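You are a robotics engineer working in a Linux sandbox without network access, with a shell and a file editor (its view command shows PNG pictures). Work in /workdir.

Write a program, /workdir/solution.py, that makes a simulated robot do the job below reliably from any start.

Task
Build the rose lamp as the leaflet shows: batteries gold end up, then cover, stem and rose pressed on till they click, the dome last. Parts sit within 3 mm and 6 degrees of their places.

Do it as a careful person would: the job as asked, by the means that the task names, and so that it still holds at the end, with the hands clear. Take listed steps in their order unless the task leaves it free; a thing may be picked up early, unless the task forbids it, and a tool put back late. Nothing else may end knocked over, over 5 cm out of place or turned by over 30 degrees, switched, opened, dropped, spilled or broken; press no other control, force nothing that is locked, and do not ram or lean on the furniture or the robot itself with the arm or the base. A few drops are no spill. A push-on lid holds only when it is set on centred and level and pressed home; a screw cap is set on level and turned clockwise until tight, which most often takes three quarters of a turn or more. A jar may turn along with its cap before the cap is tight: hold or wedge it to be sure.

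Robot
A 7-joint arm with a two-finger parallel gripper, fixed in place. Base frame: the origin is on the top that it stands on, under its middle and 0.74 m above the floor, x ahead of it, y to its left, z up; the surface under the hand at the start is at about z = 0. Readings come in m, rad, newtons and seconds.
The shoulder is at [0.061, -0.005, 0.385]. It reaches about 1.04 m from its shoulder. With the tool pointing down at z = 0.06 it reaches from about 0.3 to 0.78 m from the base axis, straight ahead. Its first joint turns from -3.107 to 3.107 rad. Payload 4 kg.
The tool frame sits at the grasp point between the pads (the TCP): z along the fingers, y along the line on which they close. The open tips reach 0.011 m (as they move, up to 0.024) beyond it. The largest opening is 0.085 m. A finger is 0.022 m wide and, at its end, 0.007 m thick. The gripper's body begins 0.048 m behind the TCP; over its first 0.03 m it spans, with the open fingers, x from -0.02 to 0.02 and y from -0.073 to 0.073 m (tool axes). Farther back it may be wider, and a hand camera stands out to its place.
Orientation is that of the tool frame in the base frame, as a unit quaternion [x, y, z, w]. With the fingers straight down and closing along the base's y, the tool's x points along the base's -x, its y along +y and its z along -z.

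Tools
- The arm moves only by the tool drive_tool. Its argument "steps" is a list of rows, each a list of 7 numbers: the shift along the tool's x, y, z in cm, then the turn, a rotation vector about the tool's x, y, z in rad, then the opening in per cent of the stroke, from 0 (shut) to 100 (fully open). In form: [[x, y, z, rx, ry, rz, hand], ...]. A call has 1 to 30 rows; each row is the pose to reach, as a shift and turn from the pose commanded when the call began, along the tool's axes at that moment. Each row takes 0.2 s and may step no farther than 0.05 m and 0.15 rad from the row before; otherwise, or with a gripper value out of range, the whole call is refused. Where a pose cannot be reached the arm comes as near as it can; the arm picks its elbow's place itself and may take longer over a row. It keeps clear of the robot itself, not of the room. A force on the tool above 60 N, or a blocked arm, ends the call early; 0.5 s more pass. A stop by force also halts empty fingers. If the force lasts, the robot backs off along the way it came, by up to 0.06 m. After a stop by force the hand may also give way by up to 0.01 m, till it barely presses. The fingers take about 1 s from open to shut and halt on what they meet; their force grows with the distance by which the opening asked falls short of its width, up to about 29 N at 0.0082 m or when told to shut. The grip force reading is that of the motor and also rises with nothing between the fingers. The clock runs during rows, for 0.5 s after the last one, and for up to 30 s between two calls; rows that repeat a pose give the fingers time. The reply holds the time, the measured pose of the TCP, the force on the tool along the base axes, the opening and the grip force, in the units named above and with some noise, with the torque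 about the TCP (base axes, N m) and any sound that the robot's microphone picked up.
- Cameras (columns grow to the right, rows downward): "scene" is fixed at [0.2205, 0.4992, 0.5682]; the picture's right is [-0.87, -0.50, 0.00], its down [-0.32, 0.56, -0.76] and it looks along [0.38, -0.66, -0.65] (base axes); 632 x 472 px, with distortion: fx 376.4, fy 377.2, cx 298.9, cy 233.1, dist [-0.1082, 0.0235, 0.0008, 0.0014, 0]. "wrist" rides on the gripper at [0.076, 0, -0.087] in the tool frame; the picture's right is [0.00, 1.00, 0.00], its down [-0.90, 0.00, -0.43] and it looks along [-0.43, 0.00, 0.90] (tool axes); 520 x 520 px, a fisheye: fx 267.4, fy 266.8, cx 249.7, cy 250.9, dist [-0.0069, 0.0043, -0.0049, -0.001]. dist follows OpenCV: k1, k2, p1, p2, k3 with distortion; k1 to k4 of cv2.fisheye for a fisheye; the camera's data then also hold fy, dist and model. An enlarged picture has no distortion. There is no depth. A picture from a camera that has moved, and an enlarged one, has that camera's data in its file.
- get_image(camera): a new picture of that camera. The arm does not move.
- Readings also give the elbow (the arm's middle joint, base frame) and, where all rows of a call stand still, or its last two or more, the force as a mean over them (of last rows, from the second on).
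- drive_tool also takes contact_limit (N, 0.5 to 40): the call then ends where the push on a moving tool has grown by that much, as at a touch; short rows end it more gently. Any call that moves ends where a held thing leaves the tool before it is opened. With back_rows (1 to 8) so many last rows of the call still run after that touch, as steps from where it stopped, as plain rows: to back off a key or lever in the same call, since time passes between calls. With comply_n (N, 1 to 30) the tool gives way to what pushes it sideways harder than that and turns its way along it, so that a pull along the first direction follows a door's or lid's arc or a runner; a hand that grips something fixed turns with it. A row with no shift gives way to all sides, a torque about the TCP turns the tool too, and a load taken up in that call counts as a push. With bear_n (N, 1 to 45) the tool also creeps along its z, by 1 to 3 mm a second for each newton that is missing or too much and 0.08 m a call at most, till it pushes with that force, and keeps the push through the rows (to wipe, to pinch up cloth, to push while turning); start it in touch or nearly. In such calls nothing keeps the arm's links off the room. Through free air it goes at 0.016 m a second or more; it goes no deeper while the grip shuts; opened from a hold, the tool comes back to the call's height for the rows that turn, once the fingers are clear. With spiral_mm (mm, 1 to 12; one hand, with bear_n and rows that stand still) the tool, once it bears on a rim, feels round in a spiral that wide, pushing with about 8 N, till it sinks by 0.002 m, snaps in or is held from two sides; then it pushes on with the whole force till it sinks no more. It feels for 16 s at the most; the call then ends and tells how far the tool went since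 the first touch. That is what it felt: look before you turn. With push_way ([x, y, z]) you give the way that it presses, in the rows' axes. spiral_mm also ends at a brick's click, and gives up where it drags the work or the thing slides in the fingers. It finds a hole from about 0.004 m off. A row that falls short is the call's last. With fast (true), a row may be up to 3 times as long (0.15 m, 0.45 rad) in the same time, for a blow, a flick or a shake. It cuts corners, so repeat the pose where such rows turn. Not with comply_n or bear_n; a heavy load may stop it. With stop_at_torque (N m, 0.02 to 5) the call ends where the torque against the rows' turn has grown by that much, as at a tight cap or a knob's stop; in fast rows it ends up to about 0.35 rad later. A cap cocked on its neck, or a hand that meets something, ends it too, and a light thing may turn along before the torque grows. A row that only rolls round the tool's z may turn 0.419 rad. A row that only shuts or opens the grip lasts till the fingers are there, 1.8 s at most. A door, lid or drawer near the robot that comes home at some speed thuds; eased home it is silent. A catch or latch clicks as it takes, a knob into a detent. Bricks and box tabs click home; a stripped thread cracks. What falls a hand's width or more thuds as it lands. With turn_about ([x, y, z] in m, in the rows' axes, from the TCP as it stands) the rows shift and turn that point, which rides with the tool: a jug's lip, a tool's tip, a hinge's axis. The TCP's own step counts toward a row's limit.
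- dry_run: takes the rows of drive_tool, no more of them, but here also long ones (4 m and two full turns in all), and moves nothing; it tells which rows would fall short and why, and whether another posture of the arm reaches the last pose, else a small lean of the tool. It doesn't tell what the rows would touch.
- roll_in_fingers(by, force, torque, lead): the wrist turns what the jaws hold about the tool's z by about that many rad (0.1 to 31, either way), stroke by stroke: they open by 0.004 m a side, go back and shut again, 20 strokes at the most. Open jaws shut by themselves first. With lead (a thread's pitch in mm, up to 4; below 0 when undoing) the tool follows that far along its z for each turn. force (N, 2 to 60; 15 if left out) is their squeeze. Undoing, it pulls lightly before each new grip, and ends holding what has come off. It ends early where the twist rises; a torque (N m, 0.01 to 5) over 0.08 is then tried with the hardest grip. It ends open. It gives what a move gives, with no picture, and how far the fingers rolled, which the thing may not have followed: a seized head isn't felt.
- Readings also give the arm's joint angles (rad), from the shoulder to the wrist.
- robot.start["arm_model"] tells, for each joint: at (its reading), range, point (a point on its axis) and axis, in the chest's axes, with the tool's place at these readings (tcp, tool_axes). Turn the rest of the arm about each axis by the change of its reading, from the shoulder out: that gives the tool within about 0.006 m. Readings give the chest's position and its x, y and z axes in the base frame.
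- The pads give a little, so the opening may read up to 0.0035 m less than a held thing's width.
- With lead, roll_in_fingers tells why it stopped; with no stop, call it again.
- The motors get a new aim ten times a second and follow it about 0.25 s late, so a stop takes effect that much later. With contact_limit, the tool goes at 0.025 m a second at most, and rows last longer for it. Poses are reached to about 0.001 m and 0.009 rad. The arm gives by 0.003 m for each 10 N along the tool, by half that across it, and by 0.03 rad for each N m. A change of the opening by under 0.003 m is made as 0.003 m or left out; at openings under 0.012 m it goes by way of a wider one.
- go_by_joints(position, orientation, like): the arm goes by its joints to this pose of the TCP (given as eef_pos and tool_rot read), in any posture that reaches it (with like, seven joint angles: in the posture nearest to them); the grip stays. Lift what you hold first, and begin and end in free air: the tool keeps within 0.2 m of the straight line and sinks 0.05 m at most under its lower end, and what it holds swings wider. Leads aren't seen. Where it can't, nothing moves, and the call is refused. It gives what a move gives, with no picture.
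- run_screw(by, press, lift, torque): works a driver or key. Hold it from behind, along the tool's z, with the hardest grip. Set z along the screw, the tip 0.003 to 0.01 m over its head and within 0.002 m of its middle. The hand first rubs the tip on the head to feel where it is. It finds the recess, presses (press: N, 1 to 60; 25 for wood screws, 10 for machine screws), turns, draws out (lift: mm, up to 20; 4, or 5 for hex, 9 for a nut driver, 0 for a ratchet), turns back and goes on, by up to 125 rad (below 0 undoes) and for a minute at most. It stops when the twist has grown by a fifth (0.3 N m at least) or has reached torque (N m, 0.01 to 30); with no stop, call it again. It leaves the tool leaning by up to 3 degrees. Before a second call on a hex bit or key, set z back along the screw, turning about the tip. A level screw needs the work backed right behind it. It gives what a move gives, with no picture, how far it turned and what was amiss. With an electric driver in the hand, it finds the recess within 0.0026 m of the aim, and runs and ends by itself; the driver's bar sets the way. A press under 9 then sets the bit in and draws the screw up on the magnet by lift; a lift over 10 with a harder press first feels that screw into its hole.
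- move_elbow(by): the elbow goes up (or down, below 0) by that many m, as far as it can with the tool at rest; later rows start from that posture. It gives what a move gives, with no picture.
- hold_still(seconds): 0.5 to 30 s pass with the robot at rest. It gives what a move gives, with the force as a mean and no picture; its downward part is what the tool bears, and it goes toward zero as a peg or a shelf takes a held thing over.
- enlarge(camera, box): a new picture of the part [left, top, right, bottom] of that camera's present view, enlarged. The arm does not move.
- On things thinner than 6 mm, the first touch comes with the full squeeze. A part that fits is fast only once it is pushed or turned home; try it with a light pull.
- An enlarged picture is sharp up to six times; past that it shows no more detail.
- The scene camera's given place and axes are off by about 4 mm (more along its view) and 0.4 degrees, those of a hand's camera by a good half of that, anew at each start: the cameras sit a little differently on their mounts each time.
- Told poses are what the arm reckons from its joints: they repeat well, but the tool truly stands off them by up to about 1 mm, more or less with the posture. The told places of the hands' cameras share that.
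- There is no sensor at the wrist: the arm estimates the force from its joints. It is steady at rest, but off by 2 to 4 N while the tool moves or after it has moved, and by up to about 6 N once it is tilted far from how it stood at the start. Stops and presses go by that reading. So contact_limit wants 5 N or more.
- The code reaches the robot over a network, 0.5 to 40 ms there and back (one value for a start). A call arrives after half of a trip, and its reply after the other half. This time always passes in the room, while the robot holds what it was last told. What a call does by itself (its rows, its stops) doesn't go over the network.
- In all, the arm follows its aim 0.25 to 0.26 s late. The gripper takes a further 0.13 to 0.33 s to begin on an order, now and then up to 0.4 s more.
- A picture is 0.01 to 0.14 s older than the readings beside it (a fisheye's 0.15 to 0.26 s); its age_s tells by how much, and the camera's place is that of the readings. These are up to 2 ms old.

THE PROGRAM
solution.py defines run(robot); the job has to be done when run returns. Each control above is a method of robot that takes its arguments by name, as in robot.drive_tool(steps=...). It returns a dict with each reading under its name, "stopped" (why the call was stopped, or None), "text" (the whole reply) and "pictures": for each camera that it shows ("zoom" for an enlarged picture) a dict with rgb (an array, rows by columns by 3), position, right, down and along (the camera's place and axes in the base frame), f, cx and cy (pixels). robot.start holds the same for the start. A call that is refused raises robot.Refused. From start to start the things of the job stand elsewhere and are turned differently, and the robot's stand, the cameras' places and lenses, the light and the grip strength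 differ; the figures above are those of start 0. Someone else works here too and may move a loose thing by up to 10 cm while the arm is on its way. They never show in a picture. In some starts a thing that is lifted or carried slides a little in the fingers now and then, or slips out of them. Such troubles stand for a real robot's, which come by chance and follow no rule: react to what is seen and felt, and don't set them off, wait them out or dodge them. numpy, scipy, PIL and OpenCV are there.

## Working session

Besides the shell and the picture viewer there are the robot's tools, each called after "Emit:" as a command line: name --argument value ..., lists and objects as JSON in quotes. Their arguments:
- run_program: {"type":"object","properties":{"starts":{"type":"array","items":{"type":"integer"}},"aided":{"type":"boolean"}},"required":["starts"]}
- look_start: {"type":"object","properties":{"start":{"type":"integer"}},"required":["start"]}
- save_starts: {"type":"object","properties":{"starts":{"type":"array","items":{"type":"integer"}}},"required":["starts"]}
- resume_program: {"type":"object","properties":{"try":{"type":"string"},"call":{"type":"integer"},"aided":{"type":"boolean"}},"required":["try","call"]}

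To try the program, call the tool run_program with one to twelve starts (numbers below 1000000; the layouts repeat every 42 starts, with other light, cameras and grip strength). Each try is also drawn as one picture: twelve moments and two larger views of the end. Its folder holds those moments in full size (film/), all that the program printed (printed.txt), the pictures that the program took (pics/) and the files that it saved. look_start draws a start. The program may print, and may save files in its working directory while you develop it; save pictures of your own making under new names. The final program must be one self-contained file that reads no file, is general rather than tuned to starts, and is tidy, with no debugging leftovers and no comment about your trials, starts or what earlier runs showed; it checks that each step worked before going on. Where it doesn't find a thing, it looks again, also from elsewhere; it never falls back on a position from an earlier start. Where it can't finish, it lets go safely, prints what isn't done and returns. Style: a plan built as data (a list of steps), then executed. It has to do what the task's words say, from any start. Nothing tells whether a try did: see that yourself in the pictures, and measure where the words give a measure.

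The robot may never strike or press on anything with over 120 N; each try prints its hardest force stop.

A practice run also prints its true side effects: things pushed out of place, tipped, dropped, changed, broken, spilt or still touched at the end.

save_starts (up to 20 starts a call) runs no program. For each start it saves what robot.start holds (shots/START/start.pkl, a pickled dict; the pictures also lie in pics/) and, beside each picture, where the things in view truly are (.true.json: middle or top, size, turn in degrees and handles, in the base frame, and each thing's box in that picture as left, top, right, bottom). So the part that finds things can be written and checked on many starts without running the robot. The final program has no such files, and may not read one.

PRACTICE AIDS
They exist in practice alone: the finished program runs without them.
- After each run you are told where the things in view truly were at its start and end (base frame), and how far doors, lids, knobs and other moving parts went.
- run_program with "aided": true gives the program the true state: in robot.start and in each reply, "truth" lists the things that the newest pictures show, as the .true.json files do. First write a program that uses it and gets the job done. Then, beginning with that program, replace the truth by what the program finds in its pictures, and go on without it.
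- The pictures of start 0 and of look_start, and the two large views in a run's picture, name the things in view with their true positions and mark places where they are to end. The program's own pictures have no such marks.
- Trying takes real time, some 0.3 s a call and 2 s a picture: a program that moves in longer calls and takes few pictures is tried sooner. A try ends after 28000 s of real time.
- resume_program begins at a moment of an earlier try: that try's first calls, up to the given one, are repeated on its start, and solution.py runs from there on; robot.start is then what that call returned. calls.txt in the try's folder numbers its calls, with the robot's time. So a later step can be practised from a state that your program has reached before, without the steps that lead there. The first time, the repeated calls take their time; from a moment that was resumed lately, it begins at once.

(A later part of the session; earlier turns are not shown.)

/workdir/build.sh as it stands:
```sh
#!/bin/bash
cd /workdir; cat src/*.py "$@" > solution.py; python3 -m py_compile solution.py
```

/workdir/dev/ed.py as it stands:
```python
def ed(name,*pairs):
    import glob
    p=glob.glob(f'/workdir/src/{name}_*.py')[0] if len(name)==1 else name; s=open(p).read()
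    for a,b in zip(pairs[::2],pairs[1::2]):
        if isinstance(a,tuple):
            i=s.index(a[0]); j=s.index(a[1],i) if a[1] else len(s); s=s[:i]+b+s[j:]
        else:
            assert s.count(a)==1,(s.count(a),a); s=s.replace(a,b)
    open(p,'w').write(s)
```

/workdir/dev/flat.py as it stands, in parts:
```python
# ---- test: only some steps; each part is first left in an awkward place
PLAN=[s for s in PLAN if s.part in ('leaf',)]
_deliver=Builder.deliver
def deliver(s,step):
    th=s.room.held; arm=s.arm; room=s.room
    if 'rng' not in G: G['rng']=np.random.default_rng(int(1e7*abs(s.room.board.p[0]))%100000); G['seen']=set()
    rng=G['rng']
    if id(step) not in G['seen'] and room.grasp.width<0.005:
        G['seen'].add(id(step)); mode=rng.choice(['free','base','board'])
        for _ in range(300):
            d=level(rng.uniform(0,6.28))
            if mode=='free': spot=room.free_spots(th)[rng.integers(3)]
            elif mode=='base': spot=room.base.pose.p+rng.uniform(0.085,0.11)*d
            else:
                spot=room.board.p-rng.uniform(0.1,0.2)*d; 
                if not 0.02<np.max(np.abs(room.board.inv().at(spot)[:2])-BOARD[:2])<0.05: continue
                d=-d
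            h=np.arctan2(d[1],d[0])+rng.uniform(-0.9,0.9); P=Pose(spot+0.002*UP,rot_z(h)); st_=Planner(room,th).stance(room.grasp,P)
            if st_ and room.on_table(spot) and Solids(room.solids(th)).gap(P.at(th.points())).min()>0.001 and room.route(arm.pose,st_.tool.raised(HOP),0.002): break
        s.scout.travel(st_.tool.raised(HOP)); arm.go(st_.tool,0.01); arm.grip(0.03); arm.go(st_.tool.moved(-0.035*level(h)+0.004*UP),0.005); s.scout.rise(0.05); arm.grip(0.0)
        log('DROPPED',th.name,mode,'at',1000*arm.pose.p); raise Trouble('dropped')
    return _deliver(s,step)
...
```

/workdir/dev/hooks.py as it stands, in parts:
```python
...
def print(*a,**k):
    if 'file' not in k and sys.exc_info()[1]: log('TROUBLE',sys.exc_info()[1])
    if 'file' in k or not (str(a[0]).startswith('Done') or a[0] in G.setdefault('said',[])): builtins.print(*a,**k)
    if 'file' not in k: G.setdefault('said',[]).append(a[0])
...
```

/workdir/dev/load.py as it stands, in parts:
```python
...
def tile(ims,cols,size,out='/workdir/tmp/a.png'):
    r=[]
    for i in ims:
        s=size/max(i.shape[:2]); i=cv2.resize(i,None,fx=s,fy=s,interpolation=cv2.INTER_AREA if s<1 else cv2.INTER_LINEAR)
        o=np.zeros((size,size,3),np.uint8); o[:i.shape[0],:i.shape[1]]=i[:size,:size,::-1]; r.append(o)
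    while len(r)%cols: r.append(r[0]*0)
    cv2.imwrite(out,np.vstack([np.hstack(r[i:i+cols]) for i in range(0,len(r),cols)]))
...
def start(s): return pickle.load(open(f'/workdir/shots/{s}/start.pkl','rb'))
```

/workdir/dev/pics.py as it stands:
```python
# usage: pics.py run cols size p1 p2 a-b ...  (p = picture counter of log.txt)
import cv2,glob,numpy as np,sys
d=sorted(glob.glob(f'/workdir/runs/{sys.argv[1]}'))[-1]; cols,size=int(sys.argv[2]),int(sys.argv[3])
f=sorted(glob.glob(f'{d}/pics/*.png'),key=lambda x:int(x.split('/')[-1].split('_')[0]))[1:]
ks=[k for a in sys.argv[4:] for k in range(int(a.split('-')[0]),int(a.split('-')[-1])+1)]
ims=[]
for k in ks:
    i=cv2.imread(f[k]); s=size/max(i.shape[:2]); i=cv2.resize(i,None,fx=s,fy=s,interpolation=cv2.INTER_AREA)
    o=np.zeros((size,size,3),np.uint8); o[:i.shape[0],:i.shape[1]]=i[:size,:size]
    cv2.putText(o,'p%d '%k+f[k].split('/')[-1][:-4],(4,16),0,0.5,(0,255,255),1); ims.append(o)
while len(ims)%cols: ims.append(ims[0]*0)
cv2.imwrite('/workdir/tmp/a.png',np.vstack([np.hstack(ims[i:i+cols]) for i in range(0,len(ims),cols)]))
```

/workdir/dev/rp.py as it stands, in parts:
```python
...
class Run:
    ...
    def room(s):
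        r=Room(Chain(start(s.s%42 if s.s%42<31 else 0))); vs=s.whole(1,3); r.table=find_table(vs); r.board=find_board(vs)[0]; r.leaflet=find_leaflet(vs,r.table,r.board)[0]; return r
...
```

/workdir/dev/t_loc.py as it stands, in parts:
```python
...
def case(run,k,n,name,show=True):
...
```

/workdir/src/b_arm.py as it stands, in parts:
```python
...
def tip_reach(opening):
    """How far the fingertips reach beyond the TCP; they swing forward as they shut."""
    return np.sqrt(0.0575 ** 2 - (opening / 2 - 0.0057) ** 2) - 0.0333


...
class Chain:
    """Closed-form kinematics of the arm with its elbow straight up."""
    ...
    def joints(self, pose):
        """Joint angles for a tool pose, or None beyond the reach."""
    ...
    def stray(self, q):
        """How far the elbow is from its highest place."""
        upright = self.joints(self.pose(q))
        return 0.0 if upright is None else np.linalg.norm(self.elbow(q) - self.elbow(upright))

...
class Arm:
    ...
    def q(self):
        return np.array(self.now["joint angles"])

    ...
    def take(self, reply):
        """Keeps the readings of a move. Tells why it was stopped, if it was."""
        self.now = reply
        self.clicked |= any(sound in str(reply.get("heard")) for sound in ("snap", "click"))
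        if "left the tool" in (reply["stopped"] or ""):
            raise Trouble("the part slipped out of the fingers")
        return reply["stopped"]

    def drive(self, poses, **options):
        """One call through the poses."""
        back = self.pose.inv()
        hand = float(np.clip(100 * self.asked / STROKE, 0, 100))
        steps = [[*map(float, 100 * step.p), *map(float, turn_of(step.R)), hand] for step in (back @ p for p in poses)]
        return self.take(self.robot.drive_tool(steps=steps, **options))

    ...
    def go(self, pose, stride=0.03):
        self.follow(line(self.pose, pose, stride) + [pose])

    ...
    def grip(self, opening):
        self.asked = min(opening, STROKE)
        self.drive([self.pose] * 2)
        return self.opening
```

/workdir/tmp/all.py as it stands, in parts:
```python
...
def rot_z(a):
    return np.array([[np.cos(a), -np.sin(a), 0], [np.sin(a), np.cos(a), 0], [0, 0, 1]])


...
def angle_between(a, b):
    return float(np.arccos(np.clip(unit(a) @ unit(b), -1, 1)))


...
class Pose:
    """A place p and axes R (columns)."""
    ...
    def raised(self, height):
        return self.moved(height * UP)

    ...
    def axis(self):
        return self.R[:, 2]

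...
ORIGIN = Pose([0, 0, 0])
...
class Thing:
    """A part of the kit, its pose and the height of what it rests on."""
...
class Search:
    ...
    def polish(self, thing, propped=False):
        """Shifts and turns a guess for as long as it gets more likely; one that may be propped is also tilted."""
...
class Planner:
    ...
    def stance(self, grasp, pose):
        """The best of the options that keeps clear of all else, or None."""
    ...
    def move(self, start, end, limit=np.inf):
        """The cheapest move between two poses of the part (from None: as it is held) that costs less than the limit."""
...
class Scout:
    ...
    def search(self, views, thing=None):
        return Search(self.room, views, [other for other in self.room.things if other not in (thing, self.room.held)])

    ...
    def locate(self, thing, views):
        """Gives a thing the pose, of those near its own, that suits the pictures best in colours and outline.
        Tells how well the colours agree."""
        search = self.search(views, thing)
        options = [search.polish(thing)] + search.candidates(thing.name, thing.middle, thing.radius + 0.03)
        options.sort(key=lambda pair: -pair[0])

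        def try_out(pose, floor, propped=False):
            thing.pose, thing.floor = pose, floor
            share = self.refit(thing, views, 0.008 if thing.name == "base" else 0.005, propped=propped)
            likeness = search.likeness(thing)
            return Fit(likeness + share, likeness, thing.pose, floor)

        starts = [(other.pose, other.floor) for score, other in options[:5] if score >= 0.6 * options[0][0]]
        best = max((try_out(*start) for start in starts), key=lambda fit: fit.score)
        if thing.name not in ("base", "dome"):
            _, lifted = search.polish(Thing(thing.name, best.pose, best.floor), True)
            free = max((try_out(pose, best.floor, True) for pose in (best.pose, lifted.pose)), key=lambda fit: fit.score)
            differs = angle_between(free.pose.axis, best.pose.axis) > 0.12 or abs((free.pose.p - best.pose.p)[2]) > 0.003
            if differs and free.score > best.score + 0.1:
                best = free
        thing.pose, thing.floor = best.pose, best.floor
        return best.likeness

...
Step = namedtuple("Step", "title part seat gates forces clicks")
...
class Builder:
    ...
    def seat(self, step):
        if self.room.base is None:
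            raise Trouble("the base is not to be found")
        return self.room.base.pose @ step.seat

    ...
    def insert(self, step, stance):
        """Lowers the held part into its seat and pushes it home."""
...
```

```bash
cd /workdir && grep -v "   board" runs/025_start60/log.txt | sed "s/ rot \[[^]]*\]//; s/drive_tool //; s/ [0-9]*\/[0-9]*s\]/]/; s/{'contact_limit': 5}/tap/" | awk '/DROPPED/{f=1} f' | cut -c1-150 | awk '!/found no way/ || n++<3'; tail -30 runs/025_start60/calls.txt | cut -c1-220 | head -12
```

```text
[113 p26] DROPPED leaf free at [548.4 204.3 132.9]
[113 p26] TROUBLE dropped
[136 p33]   found 7 ['leaf[549 209   2]'] missing []
[144 p35]   measure rose True floor 0.0 share 0.33 err[0.8 0.3 0. ] tilt 0/0 yaw -0/-3.0 
[152 p37]   measure leaf True floor 0.018 share 0.74 err[ 0.4 -0.1  0. ] tilt 0/0 yaw 89/-90.0 
[152 p37]   pick leaf w2 c0.1 lean 10 roll -0 ease 0.41 op 18 to [259.2 331.7  22. ]
[163 p38]   picked: last look share 0.76 moved [-0.1  0.1  0. ] op 1.9 g 24.1
[163 p38]   insert c0.1 lean 10 roll 0 ease 0.41 op 18
[170 p39]    hold share 0.28 best 0.28 moved [ 0.2 -0.1  0.1] err[ 0.1 -0.2 -0.2] tilt 0/0 yaw -87/93.0
[172 p40]    base share 0.89 moved [-0.1 -0.8  0. ] err[ 0.2 -1.1  0. ] tilt 0/0 yaw 93/93.0
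[175 p41]    hold share 0.70 best 0.70 moved [-0.  -0.3  0. ] err[-0.3 -0.8 -0.8] tilt 0/0 yaw -87/93.0
[177 p42]    base share 0.89 moved [-0.2 -0.3 -0. ] err[ 0.  -1.4  0. ] tilt 0/0 yaw 93/93.0
[183 p42]       {'bear_n': 9} p [262.1 331.9  98.9] F [0.4, -2.3, 8.5] op 1.9  
[183 p42]   inserted False left [ 0.5  0.9 -0.3] F [0.4, -2.3, 8.5]
[199 p45]   seated 0.3 0.0 1.0 shares 0.61 0.61 err[ 0.6 -0.9  0. ] tilt 1/0 yaw 93/93.0
[199 p45] STEP push leaf 2 into its slot
[219 p51]   measure rose True floor 0.0 share 0.35 err[0.6 0.2 0. ] tilt 0/0 yaw -0/-3.0 
[229 p53]   measure battery True floor 0.0 share 0.48 err[ 0.8 -0.1  0.3] tilt 0/0 yaw -0/-91.0 
[249 p55]   measure leaf True floor 0.0 share 0.75 err[ 0.6 -1.4 -0. ] tilt 90/91 yaw 89/89.0 
[249 p55]   pick leaf w40 c0.1 lean 0 roll -0 ease 0.43 op 56 to [550. 206.   2.]
[271 p56]       tap p [551.2 221.5  20. ] F [0.3, 0.0, 1.7] op 56.4  touch 
[274 p56]   picked: last look share 0.68 moved [ 0.1  0.  -0. ] op 28.1 g 0.0
[274 p56]   put down c0.4 lean 0 roll -0 ease 0.37 op 56 [550. 206.   2.] [-0. -1.  0.]
[275 p56]       {} p [551.3 221.6  62.2] F [1.8, -1.2, -0.1] op 0.0  the held thing left the tool 
[275 p56] TROUBLE the part slipped out of the fingers
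[300 p63]   found 7 ['leaf[541 207   2]'] missing []
[316 p65]   measure leaf True floor 0.0 share 0.62 err[ 1.2 -0.3 -0. ] tilt 90/91 yaw 89/89.0 
[316 p65]   pick leaf w40 c0.1 lean 0 roll 0 ease 0.41 op 56 to [550. 206.   2.]
[337 p66]       tap p [544.2 219.9  20.1] F [1.3, 0.3, 0.4] op 55.9  touch 
[339 p66]       {} p [544.9 220.3  26.7] F [0.3, -0.5, 0.9] op 0.0  the held thing left the tool 
[339 p66] TROUBLE the part slipped out of the fingers
[341 p66]       {} p [544.7 220.6  42.3] F [1.4, -0.4, -1.5] op 0.0  the held thing left the tool 
[341 p66] TROUBLE the part slipped out of the fingers
[395 p73]   measure leaf True floor 0.0 share 0.57 err[ 1.4 -0.3 -0. ] tilt 90/91 yaw 90/91.0 
[395 p73]   pick leaf w40 c0.1 lean 0 roll 0 ease 0.40 op 56 to [550. 206.   2.]
[408 p74] TROUBLE the fingers did not shut on the leaf
[476 p82]   measure leaf True floor 0.0 share 0.72 err[ 0.4 -0.7 -0. ] tilt 90/91 yaw 102/102.0 
[476 p82]   pick leaf w40 c0.1 lean 0 roll 0 ease 0.38 op 56 to [550. 206.   2.]
[494 p83]       tap p [533.6 212.9  20. ] F [0.2, -0.9, 1.3] op 56.4  touch 
[497 p83] TROUBLE the fingers did not shut on the leaf
[541 p91]   measure leaf True floor 0.0 share 0.69 err[ 0.4 -1.  -0. ] tilt 90/91 yaw 109/109.0 
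[541 p91]   pick leaf w40 c0.2 lean 0 roll -0 ease 0.37 op 56 to [550. 206.   2.]
[555 p92]       tap p [528.8 210.2  20.1] F [-0.2, -1.4, 1.5] op 55.9  touch 
[558 p92]   picked: last look share 0.69 moved [-0.1  0.1 -0. ] op 39.6 g 30.1
[558 p92]   put down c0.4 lean 0 roll 0 ease 0.37 op 56 [550. 206.   2.] [-0. -1.  0.]
[575 p93]    hold share 0.74 best 0.74 moved [ 0.5 -0.7  2.1] err[ 0.4 -0.7 -1.4] tilt 90/91 yaw -91/-124.0
[613 p99]   measure leaf True floor 0.0 share 0.59 err[ 0.5 -1.2 -0. ] tilt 90/91 yaw -90/-90.0 
[613 p99]   pick leaf w40 c0.9 lean 50 roll -0 ease 0.30 op 56 to [255.9 406.9  22. ]
[635 p100]       tap p [549.2 146.   21.1] F [1.0, -0.2, 3.5] op 55.9  touch 
[638 p100]   picked: last look share 0.64 moved [-0.   0.3 -0. ] op 38.9 g 30.1
[638 p100]   insert c0.6 lean 40 roll -0 ease 0.45 op 56
[641 p100]       {} p [286.3 305.9 198.3] F [-0.4, -1.1, -0.8] op 28.1  the held thing left the tool thud
[641 p100] TROUBLE the part slipped out of the fingers
[659 p105]   measure dome True floor 0.0 share 0.39 err[ 0.9 -0.2 -0.5] tilt 0/0 yaw -0/-160.0 
[673 p109]   found 7 ['leaf[248 227   2]'] missing []
[681 p111]   measure leaf True floor 0.0 share 0.56 err[ 1.4 -0.2 -0. ] tilt 90/91 yaw -64/115.0 
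[681 p111]   pick dome w20 c0.1 lean 10 roll -0 ease 0.44 op 36 to [460. 170.   0.]
[689 p112]   picked: last look share 0.43 moved [-0.1  0.   0. ] op 19.9 g 31.3
[689 p112]   put down c0.1 lean 10 roll -0 ease 0.74 op 36 [460. 170.   0.] [0. 0. 1.]
[692 p113]    hold share 0.37 best 0.40 moved [-0.7 -0.1 -0. ] err[ 0.7 -0.6  0.1] tilt 1/1 yaw -15/-175.0
[694 p113]       tap p [462.1 171.1 151.4] F [-0.3, -1.5, -0.9] op 19.9  touch 
[718 p119]   measure leaf True floor 0.0 share 0.52 err[ 1.4 -0.2 -0. ] tilt 90/91 yaw -65/115.0 
[726 p121]   measure leaf True floor 0.0 share 0.52 err[ 1.2 -0.2 -0. ] tilt 90/91 yaw -65/115.0 
[726 p121]   pick leaf w40 c0.9 lean 50 roll 0 ease 0.32 op 56 to [255.9 406.9  22. ]
[752 p122]       tap p [257.9 200.8  21. ] F [1.2, -1.5, 3.2] op 56.4  touch 
[755 p122]   picked: last look share 0.47 moved [-0.1  0.1 -0. ] op 39.1 g 30.4
[755 p122]   insert c0.6 lean 40 roll -0 ease 0.45 op 56
[756 p122] TROUBLE it found no way there; nothing moved
[757 p122]   insert c0.6 lean 40 roll -0 ease 0.45 op 56
[758 p122] TROUBLE it found no way there; nothing moved
[759 p122]   insert c0.6 lean 40 roll -0 ease 0.45 op 56
[761 p122] TROUBLE it found no way there; nothing moved
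[762 p122]   insert c0.6 lean 40 roll -0 ease 0.45 op 56
[765 p122]   put down c0.8 lean 40 roll 0 ease 0.22 op 56 [350.9 654.7   6. ] [ 0. -0.  1.]
[768 p122]   put down c0.8 lean 40 roll 0 ease 0.22 op 56 [350.9 654.7   6. ] [ 0. -0.  1.]
[771 p122]   put down c0.8 lean 40 roll 0 ease 0.22 op 56 [350.9 654.7   6. ] [ 0. -0.  1.]
[774 p122]   put down c0.8 lean 40 roll 0 ease 0.22 op 56 [350.9 654.7   6. ] [ 0. -0.  1.]
[777 p122]   put down c0.8 lean 40 roll 0 ease 0.22 op 56 [350.9 654.7   6. ] [ 0. -0.  1.]
[780 p122]   put down c0.8 lean 40 roll 0 ease 0.22 op 56 [350.9 654.7   6. ] [ 0. -0.  1.]
[783 p122]   put down c0.8 lean 40 roll 0 ease 0.22 op 56 [350.9 654.7   6. ] [ 0. -0.  1.]
[786 p122]   put down c0.8 lean 40 roll 0 ease 0.22 op 56 [350.9 654.7   6. ] [ 0. -0.  1.]
[788 p122] TROUBLE it failed too often
[789 p122]   put down c0.8 lean 40 roll 0 ease 0.22 op 56 [350.9 654.7   6. ] [ 0. -0.  1.]
[793 p122]       tap p [266.6 225.3  27.7] F [0.3, -1.0, 3.1] op 39.1  touch 
[795 p122] end stray 0.357 shelf 0.091
766 1201.2 s drive_tool
767 1202.1 s move_elbow
768 1203.6 s hold_still
769 1204.6 s drive_tool
770 1205.4 s move_elbow
771 1207.0 s hold_still
772 1207.9 s drive_tool
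773 1208.7 s move_elbow
774 1210.3 s hold_still
775 1211.2 s drive_tool
776 1212.0 s move_elbow
777 1213.6 s hold_still
```

```bash
cd /workdir && sed -n 720,762p runs/025_start60/calls.txt | tr '\n' ';'; ls runs/025_start60 runs/025_start60/film; python3 dev/pics.py 025_start60 4 400 119-122
```

```text
720 1136.7 s drive_tool;721 1136.8 s enlarge;722 1140.6 s drive_tool;723 1142.3 s go_by_joints;724 1144.5 s drive_tool;725 1145.2 s drive_tool;726 1145.2 s enlarge;727 1148.7 s drive_tool;728 1150.1 s go_by_joints;729 1151.8 s drive_tool;730 1152.9 s go_by_joints;731 1154.7 s drive_tool;732 1155.7 s go_by_joints;733 1157.3 s drive_tool;734 1158.2 s go_by_joints;735 1159.5 s drive_tool;736 1160.5 s go_by_joints;737 1162.3 s drive_tool;738 1163.2 s go_by_joints;739 1164.6 s drive_tool;740 1165.5 s go_by_joints;741 1166.6 s drive_tool;742 1167.4 s go_by_joints;743 1168.8 s drive_tool;744 1169.7 s go_by_joints;745 1171.0 s drive_tool;746 1172.6 s drive_tool;747 1173.3 s drive_tool;748 1173.3 s enlarge;749 1174.4 s drive_tool;750 1175.4 s drive_tool;751 1179.1 s drive_tool;752 1181.6 s drive_tool;753 1182.5 s drive_tool;754 1184.6 s drive_tool;755 1186.7 s drive_tool;756 1189.0 s drive_tool;757 1190.5 s hold_still;758 1191.7 s drive_tool;759 1193.3 s hold_still;760 1194.3 s drive_tool;761 1195.1 s move_elbow;762 1196.7 s hold_still;runs/025_start60:
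calls.txt
film
film.png
fits.pkl
log.txt
pics
printed.txt
side.pkl
solution.py

runs/025_start60/film:
00_0s.png
01_51s.png
02_109s.png
03_160s.png
04_233s.png
05_324s.png
06_403s.png
07_551s.png
08_763s.png
09_939s.png
10_1101s.png
11_1242s.png
```

View /workdir/runs/025_start60/film.png

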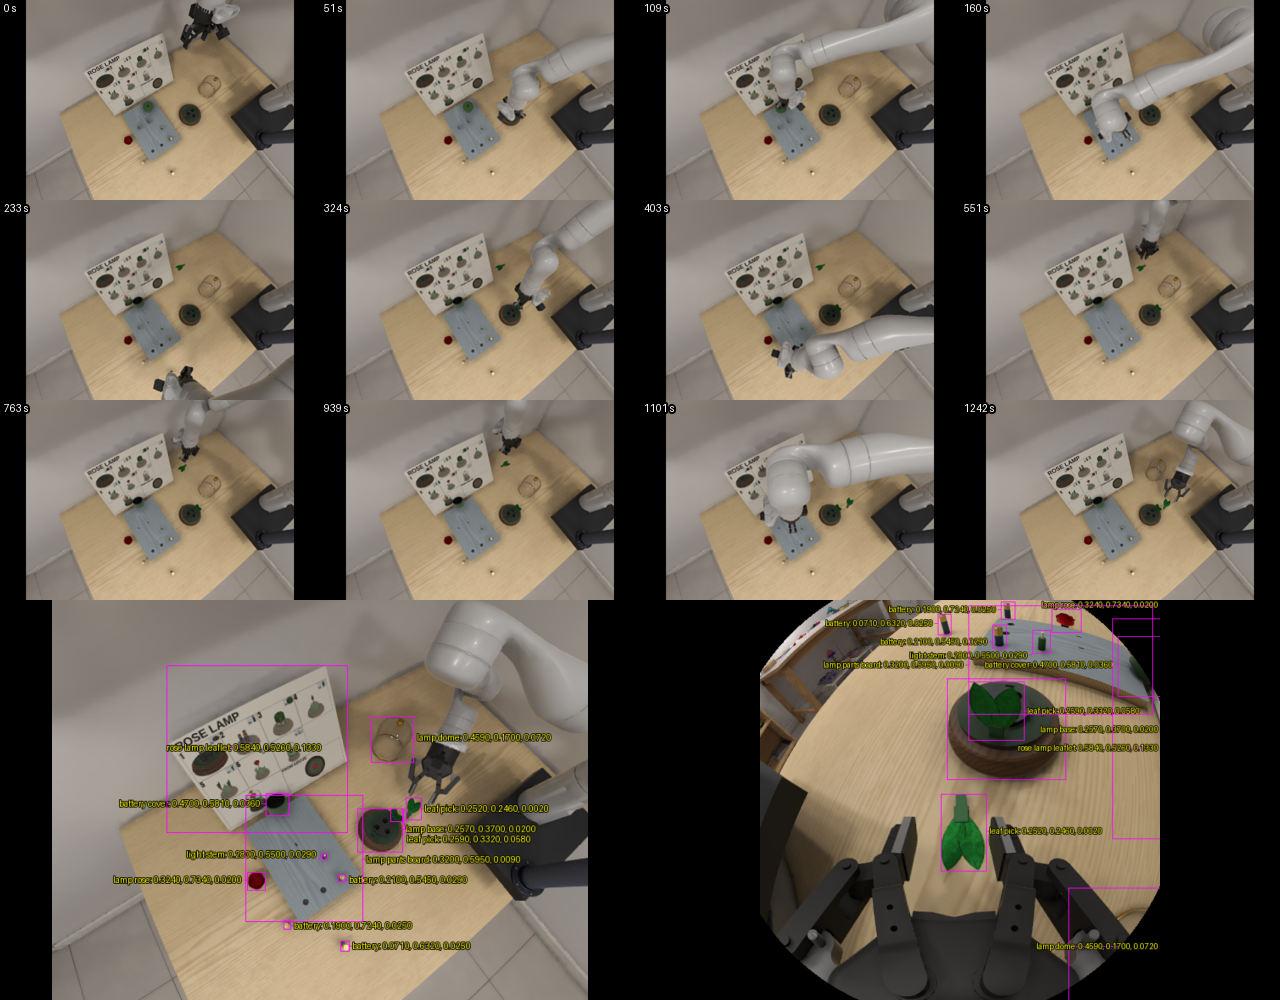

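```bash
cd /workdir && grep -v "   board" runs/025_start60/log.txt | head -14 | cut -c1-200; cat > solution.py <<'EOF'
import numpy as np
def run(robot):
    s=robot.start
    print({k:s[k] for k in ('eef_pos','tool_rot','joint angles','elbow')}); print(s.get('text','')[:600])
    r=robot.move_elbow(by=0.3); print({k:r[k] for k in ('eef_pos','joint angles','elbow','stopped')}); print(r['text'][:500])
EOF
```

```text
[0 p0 0/1s] STEP push leaf 1 into its slot
[11 p3 12/13s] fixtures [321.2 591.9  -0. ] 89.87881463663933 [ -66.5 -168.9    0. ]
[43 p11 76/135s]   measure base True floor 0.0 share 0.84 err[ 0.2 -0.3  0. ] tilt 0/0 yaw 93/93.0 [-0.5 -1.5 -1.6  1.1 -2.9  1.5]
[53 p13 101/164s]   measure battery True floor 0.018 share 0.58 err[ 0.4 -0.3  0.2] tilt 0/0 yaw 0/-90.0 
[53 p13 101/164s]   found 7 ['base[257 370  20]', 'dome[319 182  72]', 'cover[419 551  36]', 'rose[329 738  18]', 'leaf[351 653  42]', 'leaf[351 592  42]', 'battery[ 71 630  25]', 'battery[189 723  25
[73 p19 142/225s]   measure cover True floor 0.0 share 0.57 err[ 0.6 -0.2 -0.2] tilt 155/155 yaw 176/-150.0 
[79 p21 156/242s]   measure leaf True floor 0.018 share 0.67 err[ 0.6 -0.2  0. ] tilt 0/0 yaw 88/-90.0 
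[87 p23 168/255s]   measure stem True floor 0.018 share 0.97 err[ 0.4 -0.7  0. ] tilt 0/0 yaw 0/-90.0 
[95 p25 184/270s]   measure leaf True floor 0.018 share 0.69 err[ 0.5 -0.1  0. ] tilt 0/0 yaw 89/-90.0 
[95 p25 184/270s]   pick leaf w2 c0.1 lean 10 roll 0 ease 0.70 op 18 to [259.2 331.7  22. ]
[106 p26 202/277s]   picked: last look share 0.73 moved [-0.1  0.2  0. ] rot [0.  0.  0.1] op 1.9 g 24.7
[113 p26 219/288s] DROPPED leaf free at [548.4 204.3 132.9]
[113 p26 219/288s] TROUBLE dropped
[136 p33 249/319s]   found 7 ['leaf[549 209   2]'] missing []
```

Emit:
resume_program --try "025_start60" --call 756 --aided true

```text
start 60: the program ran to its end; ended at 1190 s after 1 calls; force stops 0; side effects: rl leaf1 is still touched; picture: runs/026_start60/film.png
truly, at the start (base frame, m): lamp base middle [0.257, 0.37, 0.02], turned 93.0 degrees; battery middle [0.19, 0.724, 0.025], turned -91.0 degrees; battery middle [0.071, 0.632, 0.025], turned 113.0 degrees; battery middle [0.21, 0.545, 0.029], turned -90.0 degrees; leaf pick middle [0.35, 0.655, 0.042], turned -90.0 degrees; leaf pick middle [0.35, 0.595, 0.042], turned -90.0 degrees; lamp dome middle [0.324, 0.176, 0.072], turned -160.0 degrees; battery cover middle [0.42, 0.55, 0.037], turned -90.0 degrees; light stem middle [0.28, 0.55, 0.029], turned -90.0 degrees; lamp rose middle [0.324, 0.734, 0.02], turned -3.0 degrees; rose lamp leaflet middle [0.584, 0.526, 0.133], turned -90.0 degrees
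truly, at the end (base frame, m): lamp base middle [0.257, 0.37, 0.02], turned 93.0 degrees; battery middle [0.19, 0.724, 0.025], turned -91.0 degrees; battery middle [0.071, 0.632, 0.025], turned 113.0 degrees; battery middle [0.21, 0.545, 0.029], turned -90.0 degrees; leaf pick middle [0.259, 0.332, 0.058], turned 93.0 degrees; leaf pick middle [0.247, 0.223, 0.147], turned 163.0 degrees; lamp dome middle [0.459, 0.17, 0.072], turned -176.0 degrees; battery cover middle [0.47, 0.581, 0.036], turned -150.0 degrees; light stem middle [0.28, 0.55, 0.029], turned -90.0 degrees; lamp rose middle [0.324, 0.734, 0.02], turned -3.0 degrees; lamp parts board middle [0.32, 0.595, 0.009], turned -90.0 degrees
{'eef_pos': [0.2582, 0.2006, 0.1684], 'tool_rot': [0.488, 0.764, 0.225, -0.357], 'joint angles': [0.127, 0.796, 0.239, 2.358, -1.141, 1.026, -3.06], 'elbow': [0.3602, 0.0331, 0.678]}
t: 1189.0
eef_pos: [0.2582, 0.2006, 0.1684]
tool_rot: [0.488, 0.764, 0.225, -0.357]
contact_force: [1.2, -1.9, 1.8]
torque: [0.14, -0.03, -0.12]
opening: 0.0391
grip_force: 30.3
joint angles: [0.127, 0.796, 0.239, 2.358, -1.141, 1.026, -3.06]
elbow: [0.3602, 0.0331, 0.678]
joints allow a turn about the tool's z of: [0.0, -6.283]
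chest position: [0.0001, 0.0001, 0.3848]
chest axes: [[1.0, 0.0, 0.0], [0.0, 1.0, 0.0], [0.0, 0.0, 1.0]]
{'eef_pos': [0.2581, 0.2006, 0.1686], 'joint angles': [0.127, 0.794, 0.239, 2.358, -1.141, 1.026, -3.06], 'elbow': [0.3599, 0.0328, 0.679], 'stopped': None}
t: 1189.8
eef_pos: [0.2581, 0.2006, 0.1686]
tool_rot: [0.488, 0.764, 0.225, -0.357]
contact_force: [1.1, -1.8, 1.5]
torque: [0.15, -0.03, -0.13]
opening: 0.0391
grip_force: 31.2
joint angles: [0.127, 0.794, 0.239, 2.358, -1.141, 1.026, -3.06]
elbow: [0.3599, 0.0328, 0.679]
out of reach, approached as far as the arm can: row 1
chest position: [0.0001, 0.0001, 0.3848]
chest axes: [[1.0, 0.0, 0.0], [0.0, 1.0, 0.0], [0.0, 0.0, 1.0]]
```

```bash
cd /workdir && cat > tmp/e.py <<'EOF'
import sys; sys.path.insert(0,'/workdir/dev')
from ed import ed
ed('g','''        """Poses that lead up to a height, drawn toward the arm's base where its reach runs out."""''',
'''        """Poses that lead up to a height: drawn toward the arm's base where its reach runs out,
        and turned where its last joint does."""''',
'''            path.append(pose)
        return path
''','''            roll = self.chain.joints(pose)[6]
            pose = pose @ Pose(ORIGIN.p, rot_z(roll - np.clip(roll, -3.02, 3.02)))
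            path.append(pose)
        return path
''')
ed('b','''        if upright is not None and self.chain.stray(self.q) > 0.012:
            self.take(self.robot.go_by_joints(position=self.now["eef_pos"], orientation=self.now["tool_rot"],
                                              like=[float(x) for x in upright]))
''','''        if self.chain.stray(self.q) > 0.012 and abs(upright[6] - self.q[6]) < np.pi:
            with suppress(self.robot.Refused):
                self.take(self.robot.go_by_joints(position=self.now["eef_pos"], orientation=self.now["tool_rot"],
                                                  like=[float(x) for x in upright]))
''')
ed('a','from functools','from contextlib import suppress\nfrom functools')
ed('e','''None closes on the two ends. The fingers lean by `pitch` at least.
Grip = namedtuple("Grip", "width span window depth turn pitch", defaults=[0, 0])''','''None closes on the two ends. The fingers' angle to the axis lies in `pitches`.
Grip = namedtuple("Grip", "width span window depth turn pitches", defaults=[0, (0, 180)])''',
'''Grip(40, (44, 56), (25, 200), 1.7),
         Grip(14, (13, 22), (-9, 22), 1.7, pitch=70)]''','''Grip(40, (44, 56), (25, 200), 1.7, 0, (0, 60)),
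         Grip(14, (13, 22), (-9, 22), 1.7, 0, (70, 180))]''')
ed('h','if abs(pitch) >= grip.pitch]','if grip.pitches[0] <= abs(pitch) <= grip.pitches[1]]')
ed('j','''            arm.go(arm.pose.raised(tip_reach(move.grasp.width) - tip_reach(move.stance.opening)))
''','''            swing_out = tip_reach(move.grasp.width) - tip_reach(move.stance.opening)
            arm.go(arm.pose.raised(-swing_out * tool.axis[2] - 0.0003))
''')
EOF
python3 tmp/e.py; ./build.sh dev/hooks.py; cd dev; cat > t_loc2.py <<'EOF'
from t_loc import *
print(Chain(start(0)).high)
ims=[]
for a in [('025_start44',51,2,'leaf'),('025_start44',56,2,'leaf'),('025_start44',78,2,'leaf'),('025_start44',98,2,'leaf')]: ims+=case(*a)
tile(ims,4,400)
EOF
python3 t_loc2.py
```

```text
[3.0543 2.1991 3.0543 2.5307 3.0543 2.042  3.0543]
start44 51 leaf like 0.41 share 0.19 floor 0.0 err [9.4 8.8 0.7] tilt 72/73 2s
start44 56 leaf like 0.49 share 0.45 floor 0.0 err [ 0.5 -4.3 -6.6] tilt 79/73 2s
start44 78 leaf like 0.48 share 0.38 floor 0.0 err [ 1.1 -7.7 -9.8] tilt 94/73 1s
start44 98 leaf like 0.66 share 0.27 floor 0.0 err [ 0.8  3.4 -0.3] tilt 72/72 2s
```

View /workdir/tmp/a.png

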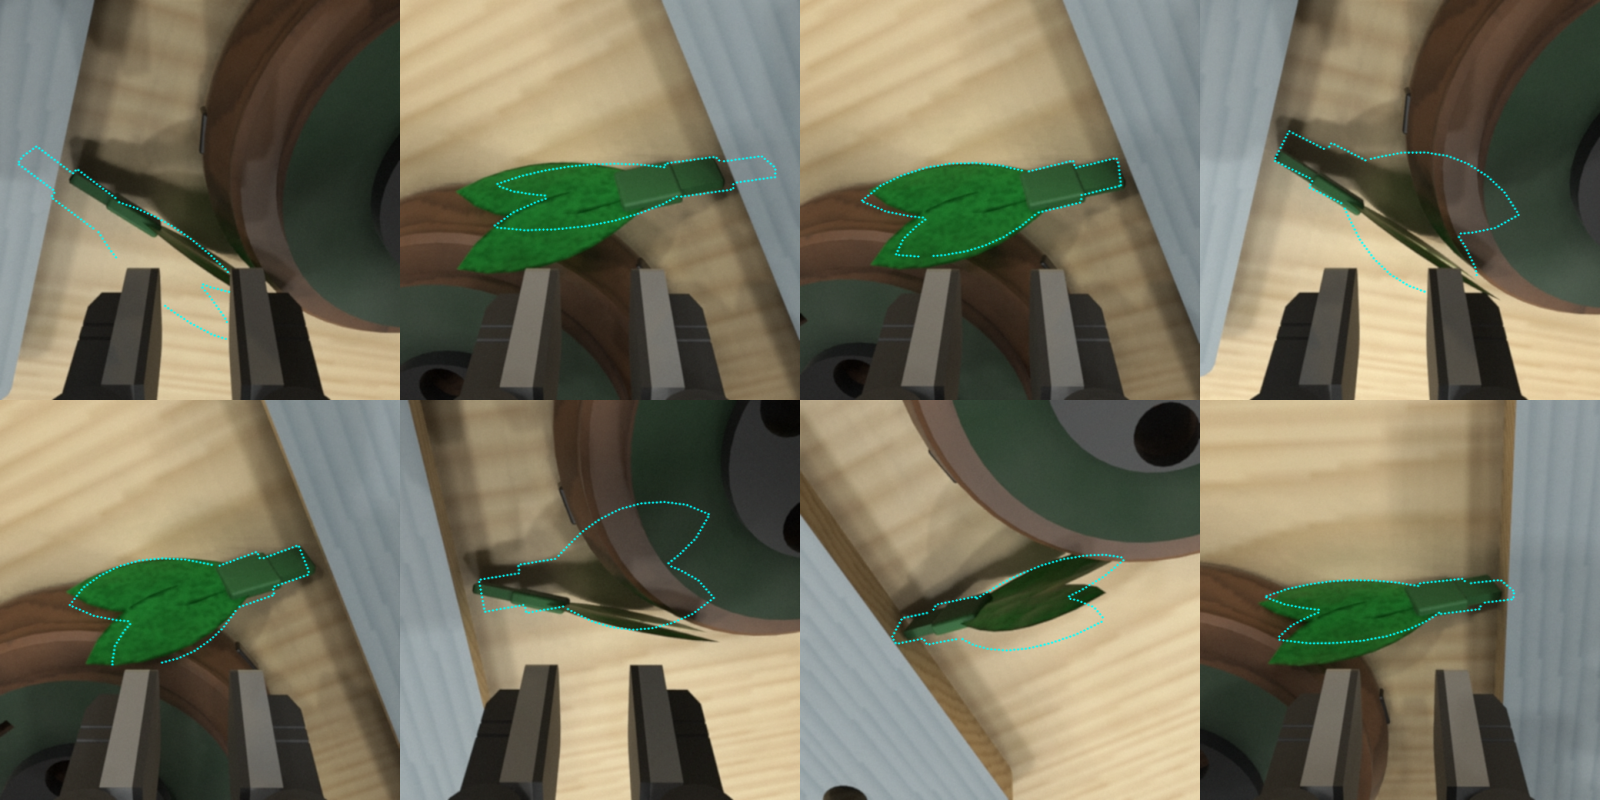

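```bash
cd /workdir && cat > tmp/e.py <<'EOF'
import sys; sys.path.insert(0,'/workdir/dev')
from ed import ed
ed('g','''            roll = self.chain.joints(pose)[6]
            pose = pose @ Pose(ORIGIN.p, rot_z(roll - np.clip(roll, -3.02, 3.02)))
''','''            roll, stop = self.chain.joints(pose)[6], self.chain.high[6] - 0.06
            pose = pose.turned(roll - np.clip(roll, -stop, stop))
''')
ed('a','''    @property
    def axis(self):''','''    def turned(self, angle):
        return Pose(self.p, self.R @ rot_z(angle))

    @property
    def axis(self):''')
ed('i','pose @ Pose(ORIGIN.p, rot_z(np.pi))','pose.turned(np.pi)',
'''            _, lifted = search.polish(Thing(thing.name, best.pose, best.floor), True)
            free = max((try_out(pose, best.floor, True) for pose in (best.pose, lifted.pose)), key=lambda fit: fit.score)
''','''            rolls = (0.0, 0.5, -0.5) if thing.name == "leaf" and best.likeness < 0.85 else (0.0,)
            _, lifted = max((search.polish(Thing(thing.name, pose.turned(roll), floor), True)
                             for (pose, floor), roll in product(starts[:len(rolls)], rolls)), key=lambda pair: pair[0])
            free = max(try_out(best.pose, best.floor, True), try_out(lifted.pose, lifted.floor, True),
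                       key=lambda fit: fit.score)
''',
'''            differs = angle_between(free.pose.axis, best.pose.axis) > 0.12 or abs((free.pose.p - best.pose.p)[2]) > 0.003
''','''            tipped = angle_between(free.pose.R[2], best.pose.R[2]) if thing.name == "leaf" else angle_between(free.pose.axis, best.pose.axis)
            differs = tipped > 0.12 or abs((free.pose.p - best.pose.p)[2]) > 0.003
''')
EOF
python3 tmp/e.py; ./build.sh dev/hooks.py; cd dev; python3 t_loc.py | grep leaf; python3 t_loc2.py
```

```text
start53 150 leaf like 0.97 share 0.79 floor 0.0 err [-0.2  0.9  0.5] tilt 79/77 4s
start58 144 leaf like 0.96 share 0.67 floor 0.018 err [-0.5  1.4 -0. ] tilt 0/0 1s
start58 167 leaf like 0.96 share 0.67 floor 0.0 err [0.2 0.8 0.4] tilt 107/106 4s
[3.0543 2.1991 3.0543 2.5307 3.0543 2.042  3.0543]
start44 51 leaf like 0.73 share 0.63 floor 0.0 err [-0.5 -0.4  0.1] tilt 73/73 3s
start44 56 leaf like 0.71 share 0.67 floor 0.0 err [-0.4 -0.3  0.7] tilt 73/73 4s
start44 78 leaf like 0.70 share 0.67 floor 0.0 err [-0.7 -0.5  0.4] tilt 73/73 3s
start44 98 leaf like 0.88 share 0.67 floor 0.0 err [-0.6 -0.4 -0.6] tilt 72/72 4s
```

```bash
cd /workdir && cat > tmp/e.py <<'EOF'
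import sys; sys.path.insert(0,'/workdir/dev')
from ed import ed
ed('i',('            tipped = angle_between','        thing.pose, thing.floor = best.pose'),'''            ups = [fit.pose.R[2] if thing.name == "leaf" else fit.pose.axis for fit in (free, best)]
            differs = angle_between(*ups) > 0.12 or abs((free.pose.p - best.pose.p)[2]) > 0.003
            if differs and free.score > best.score + 0.1:
                best = free
''')
ed('/workdir/dev/flat.py',"G['rng']=np.random.default_rng(int(1e7*abs(s.room.board.p[0]))%100000)","G['rng']=np.random.default_rng(int(1e7*abs(s.room.board.p[0]))%100000)",
"PLAN=[s for s in PLAN if s.part in ('leaf',)]","PLAN=[Step(s.title,s.part,Pose(s.seat.p),*s[3:]) for s in PLAN if s.part in ('leaf',)]",
"if id(step) not in G['seen'] and room.grasp.width<0.005:\n        G['seen'].add(id(step))","if id(th) not in G['seen'] and len(G['seen'])<2 and room.grasp.width<0.005 and G.get('was')!=step.title+str(len(G['seen'])):\n        G['seen'].add(id(th))")
EOF
python3 tmp/e.py; ./build.sh dev/hooks.py dev/flat.py; python3 -c "import solution"
```

```text
(no output)
```

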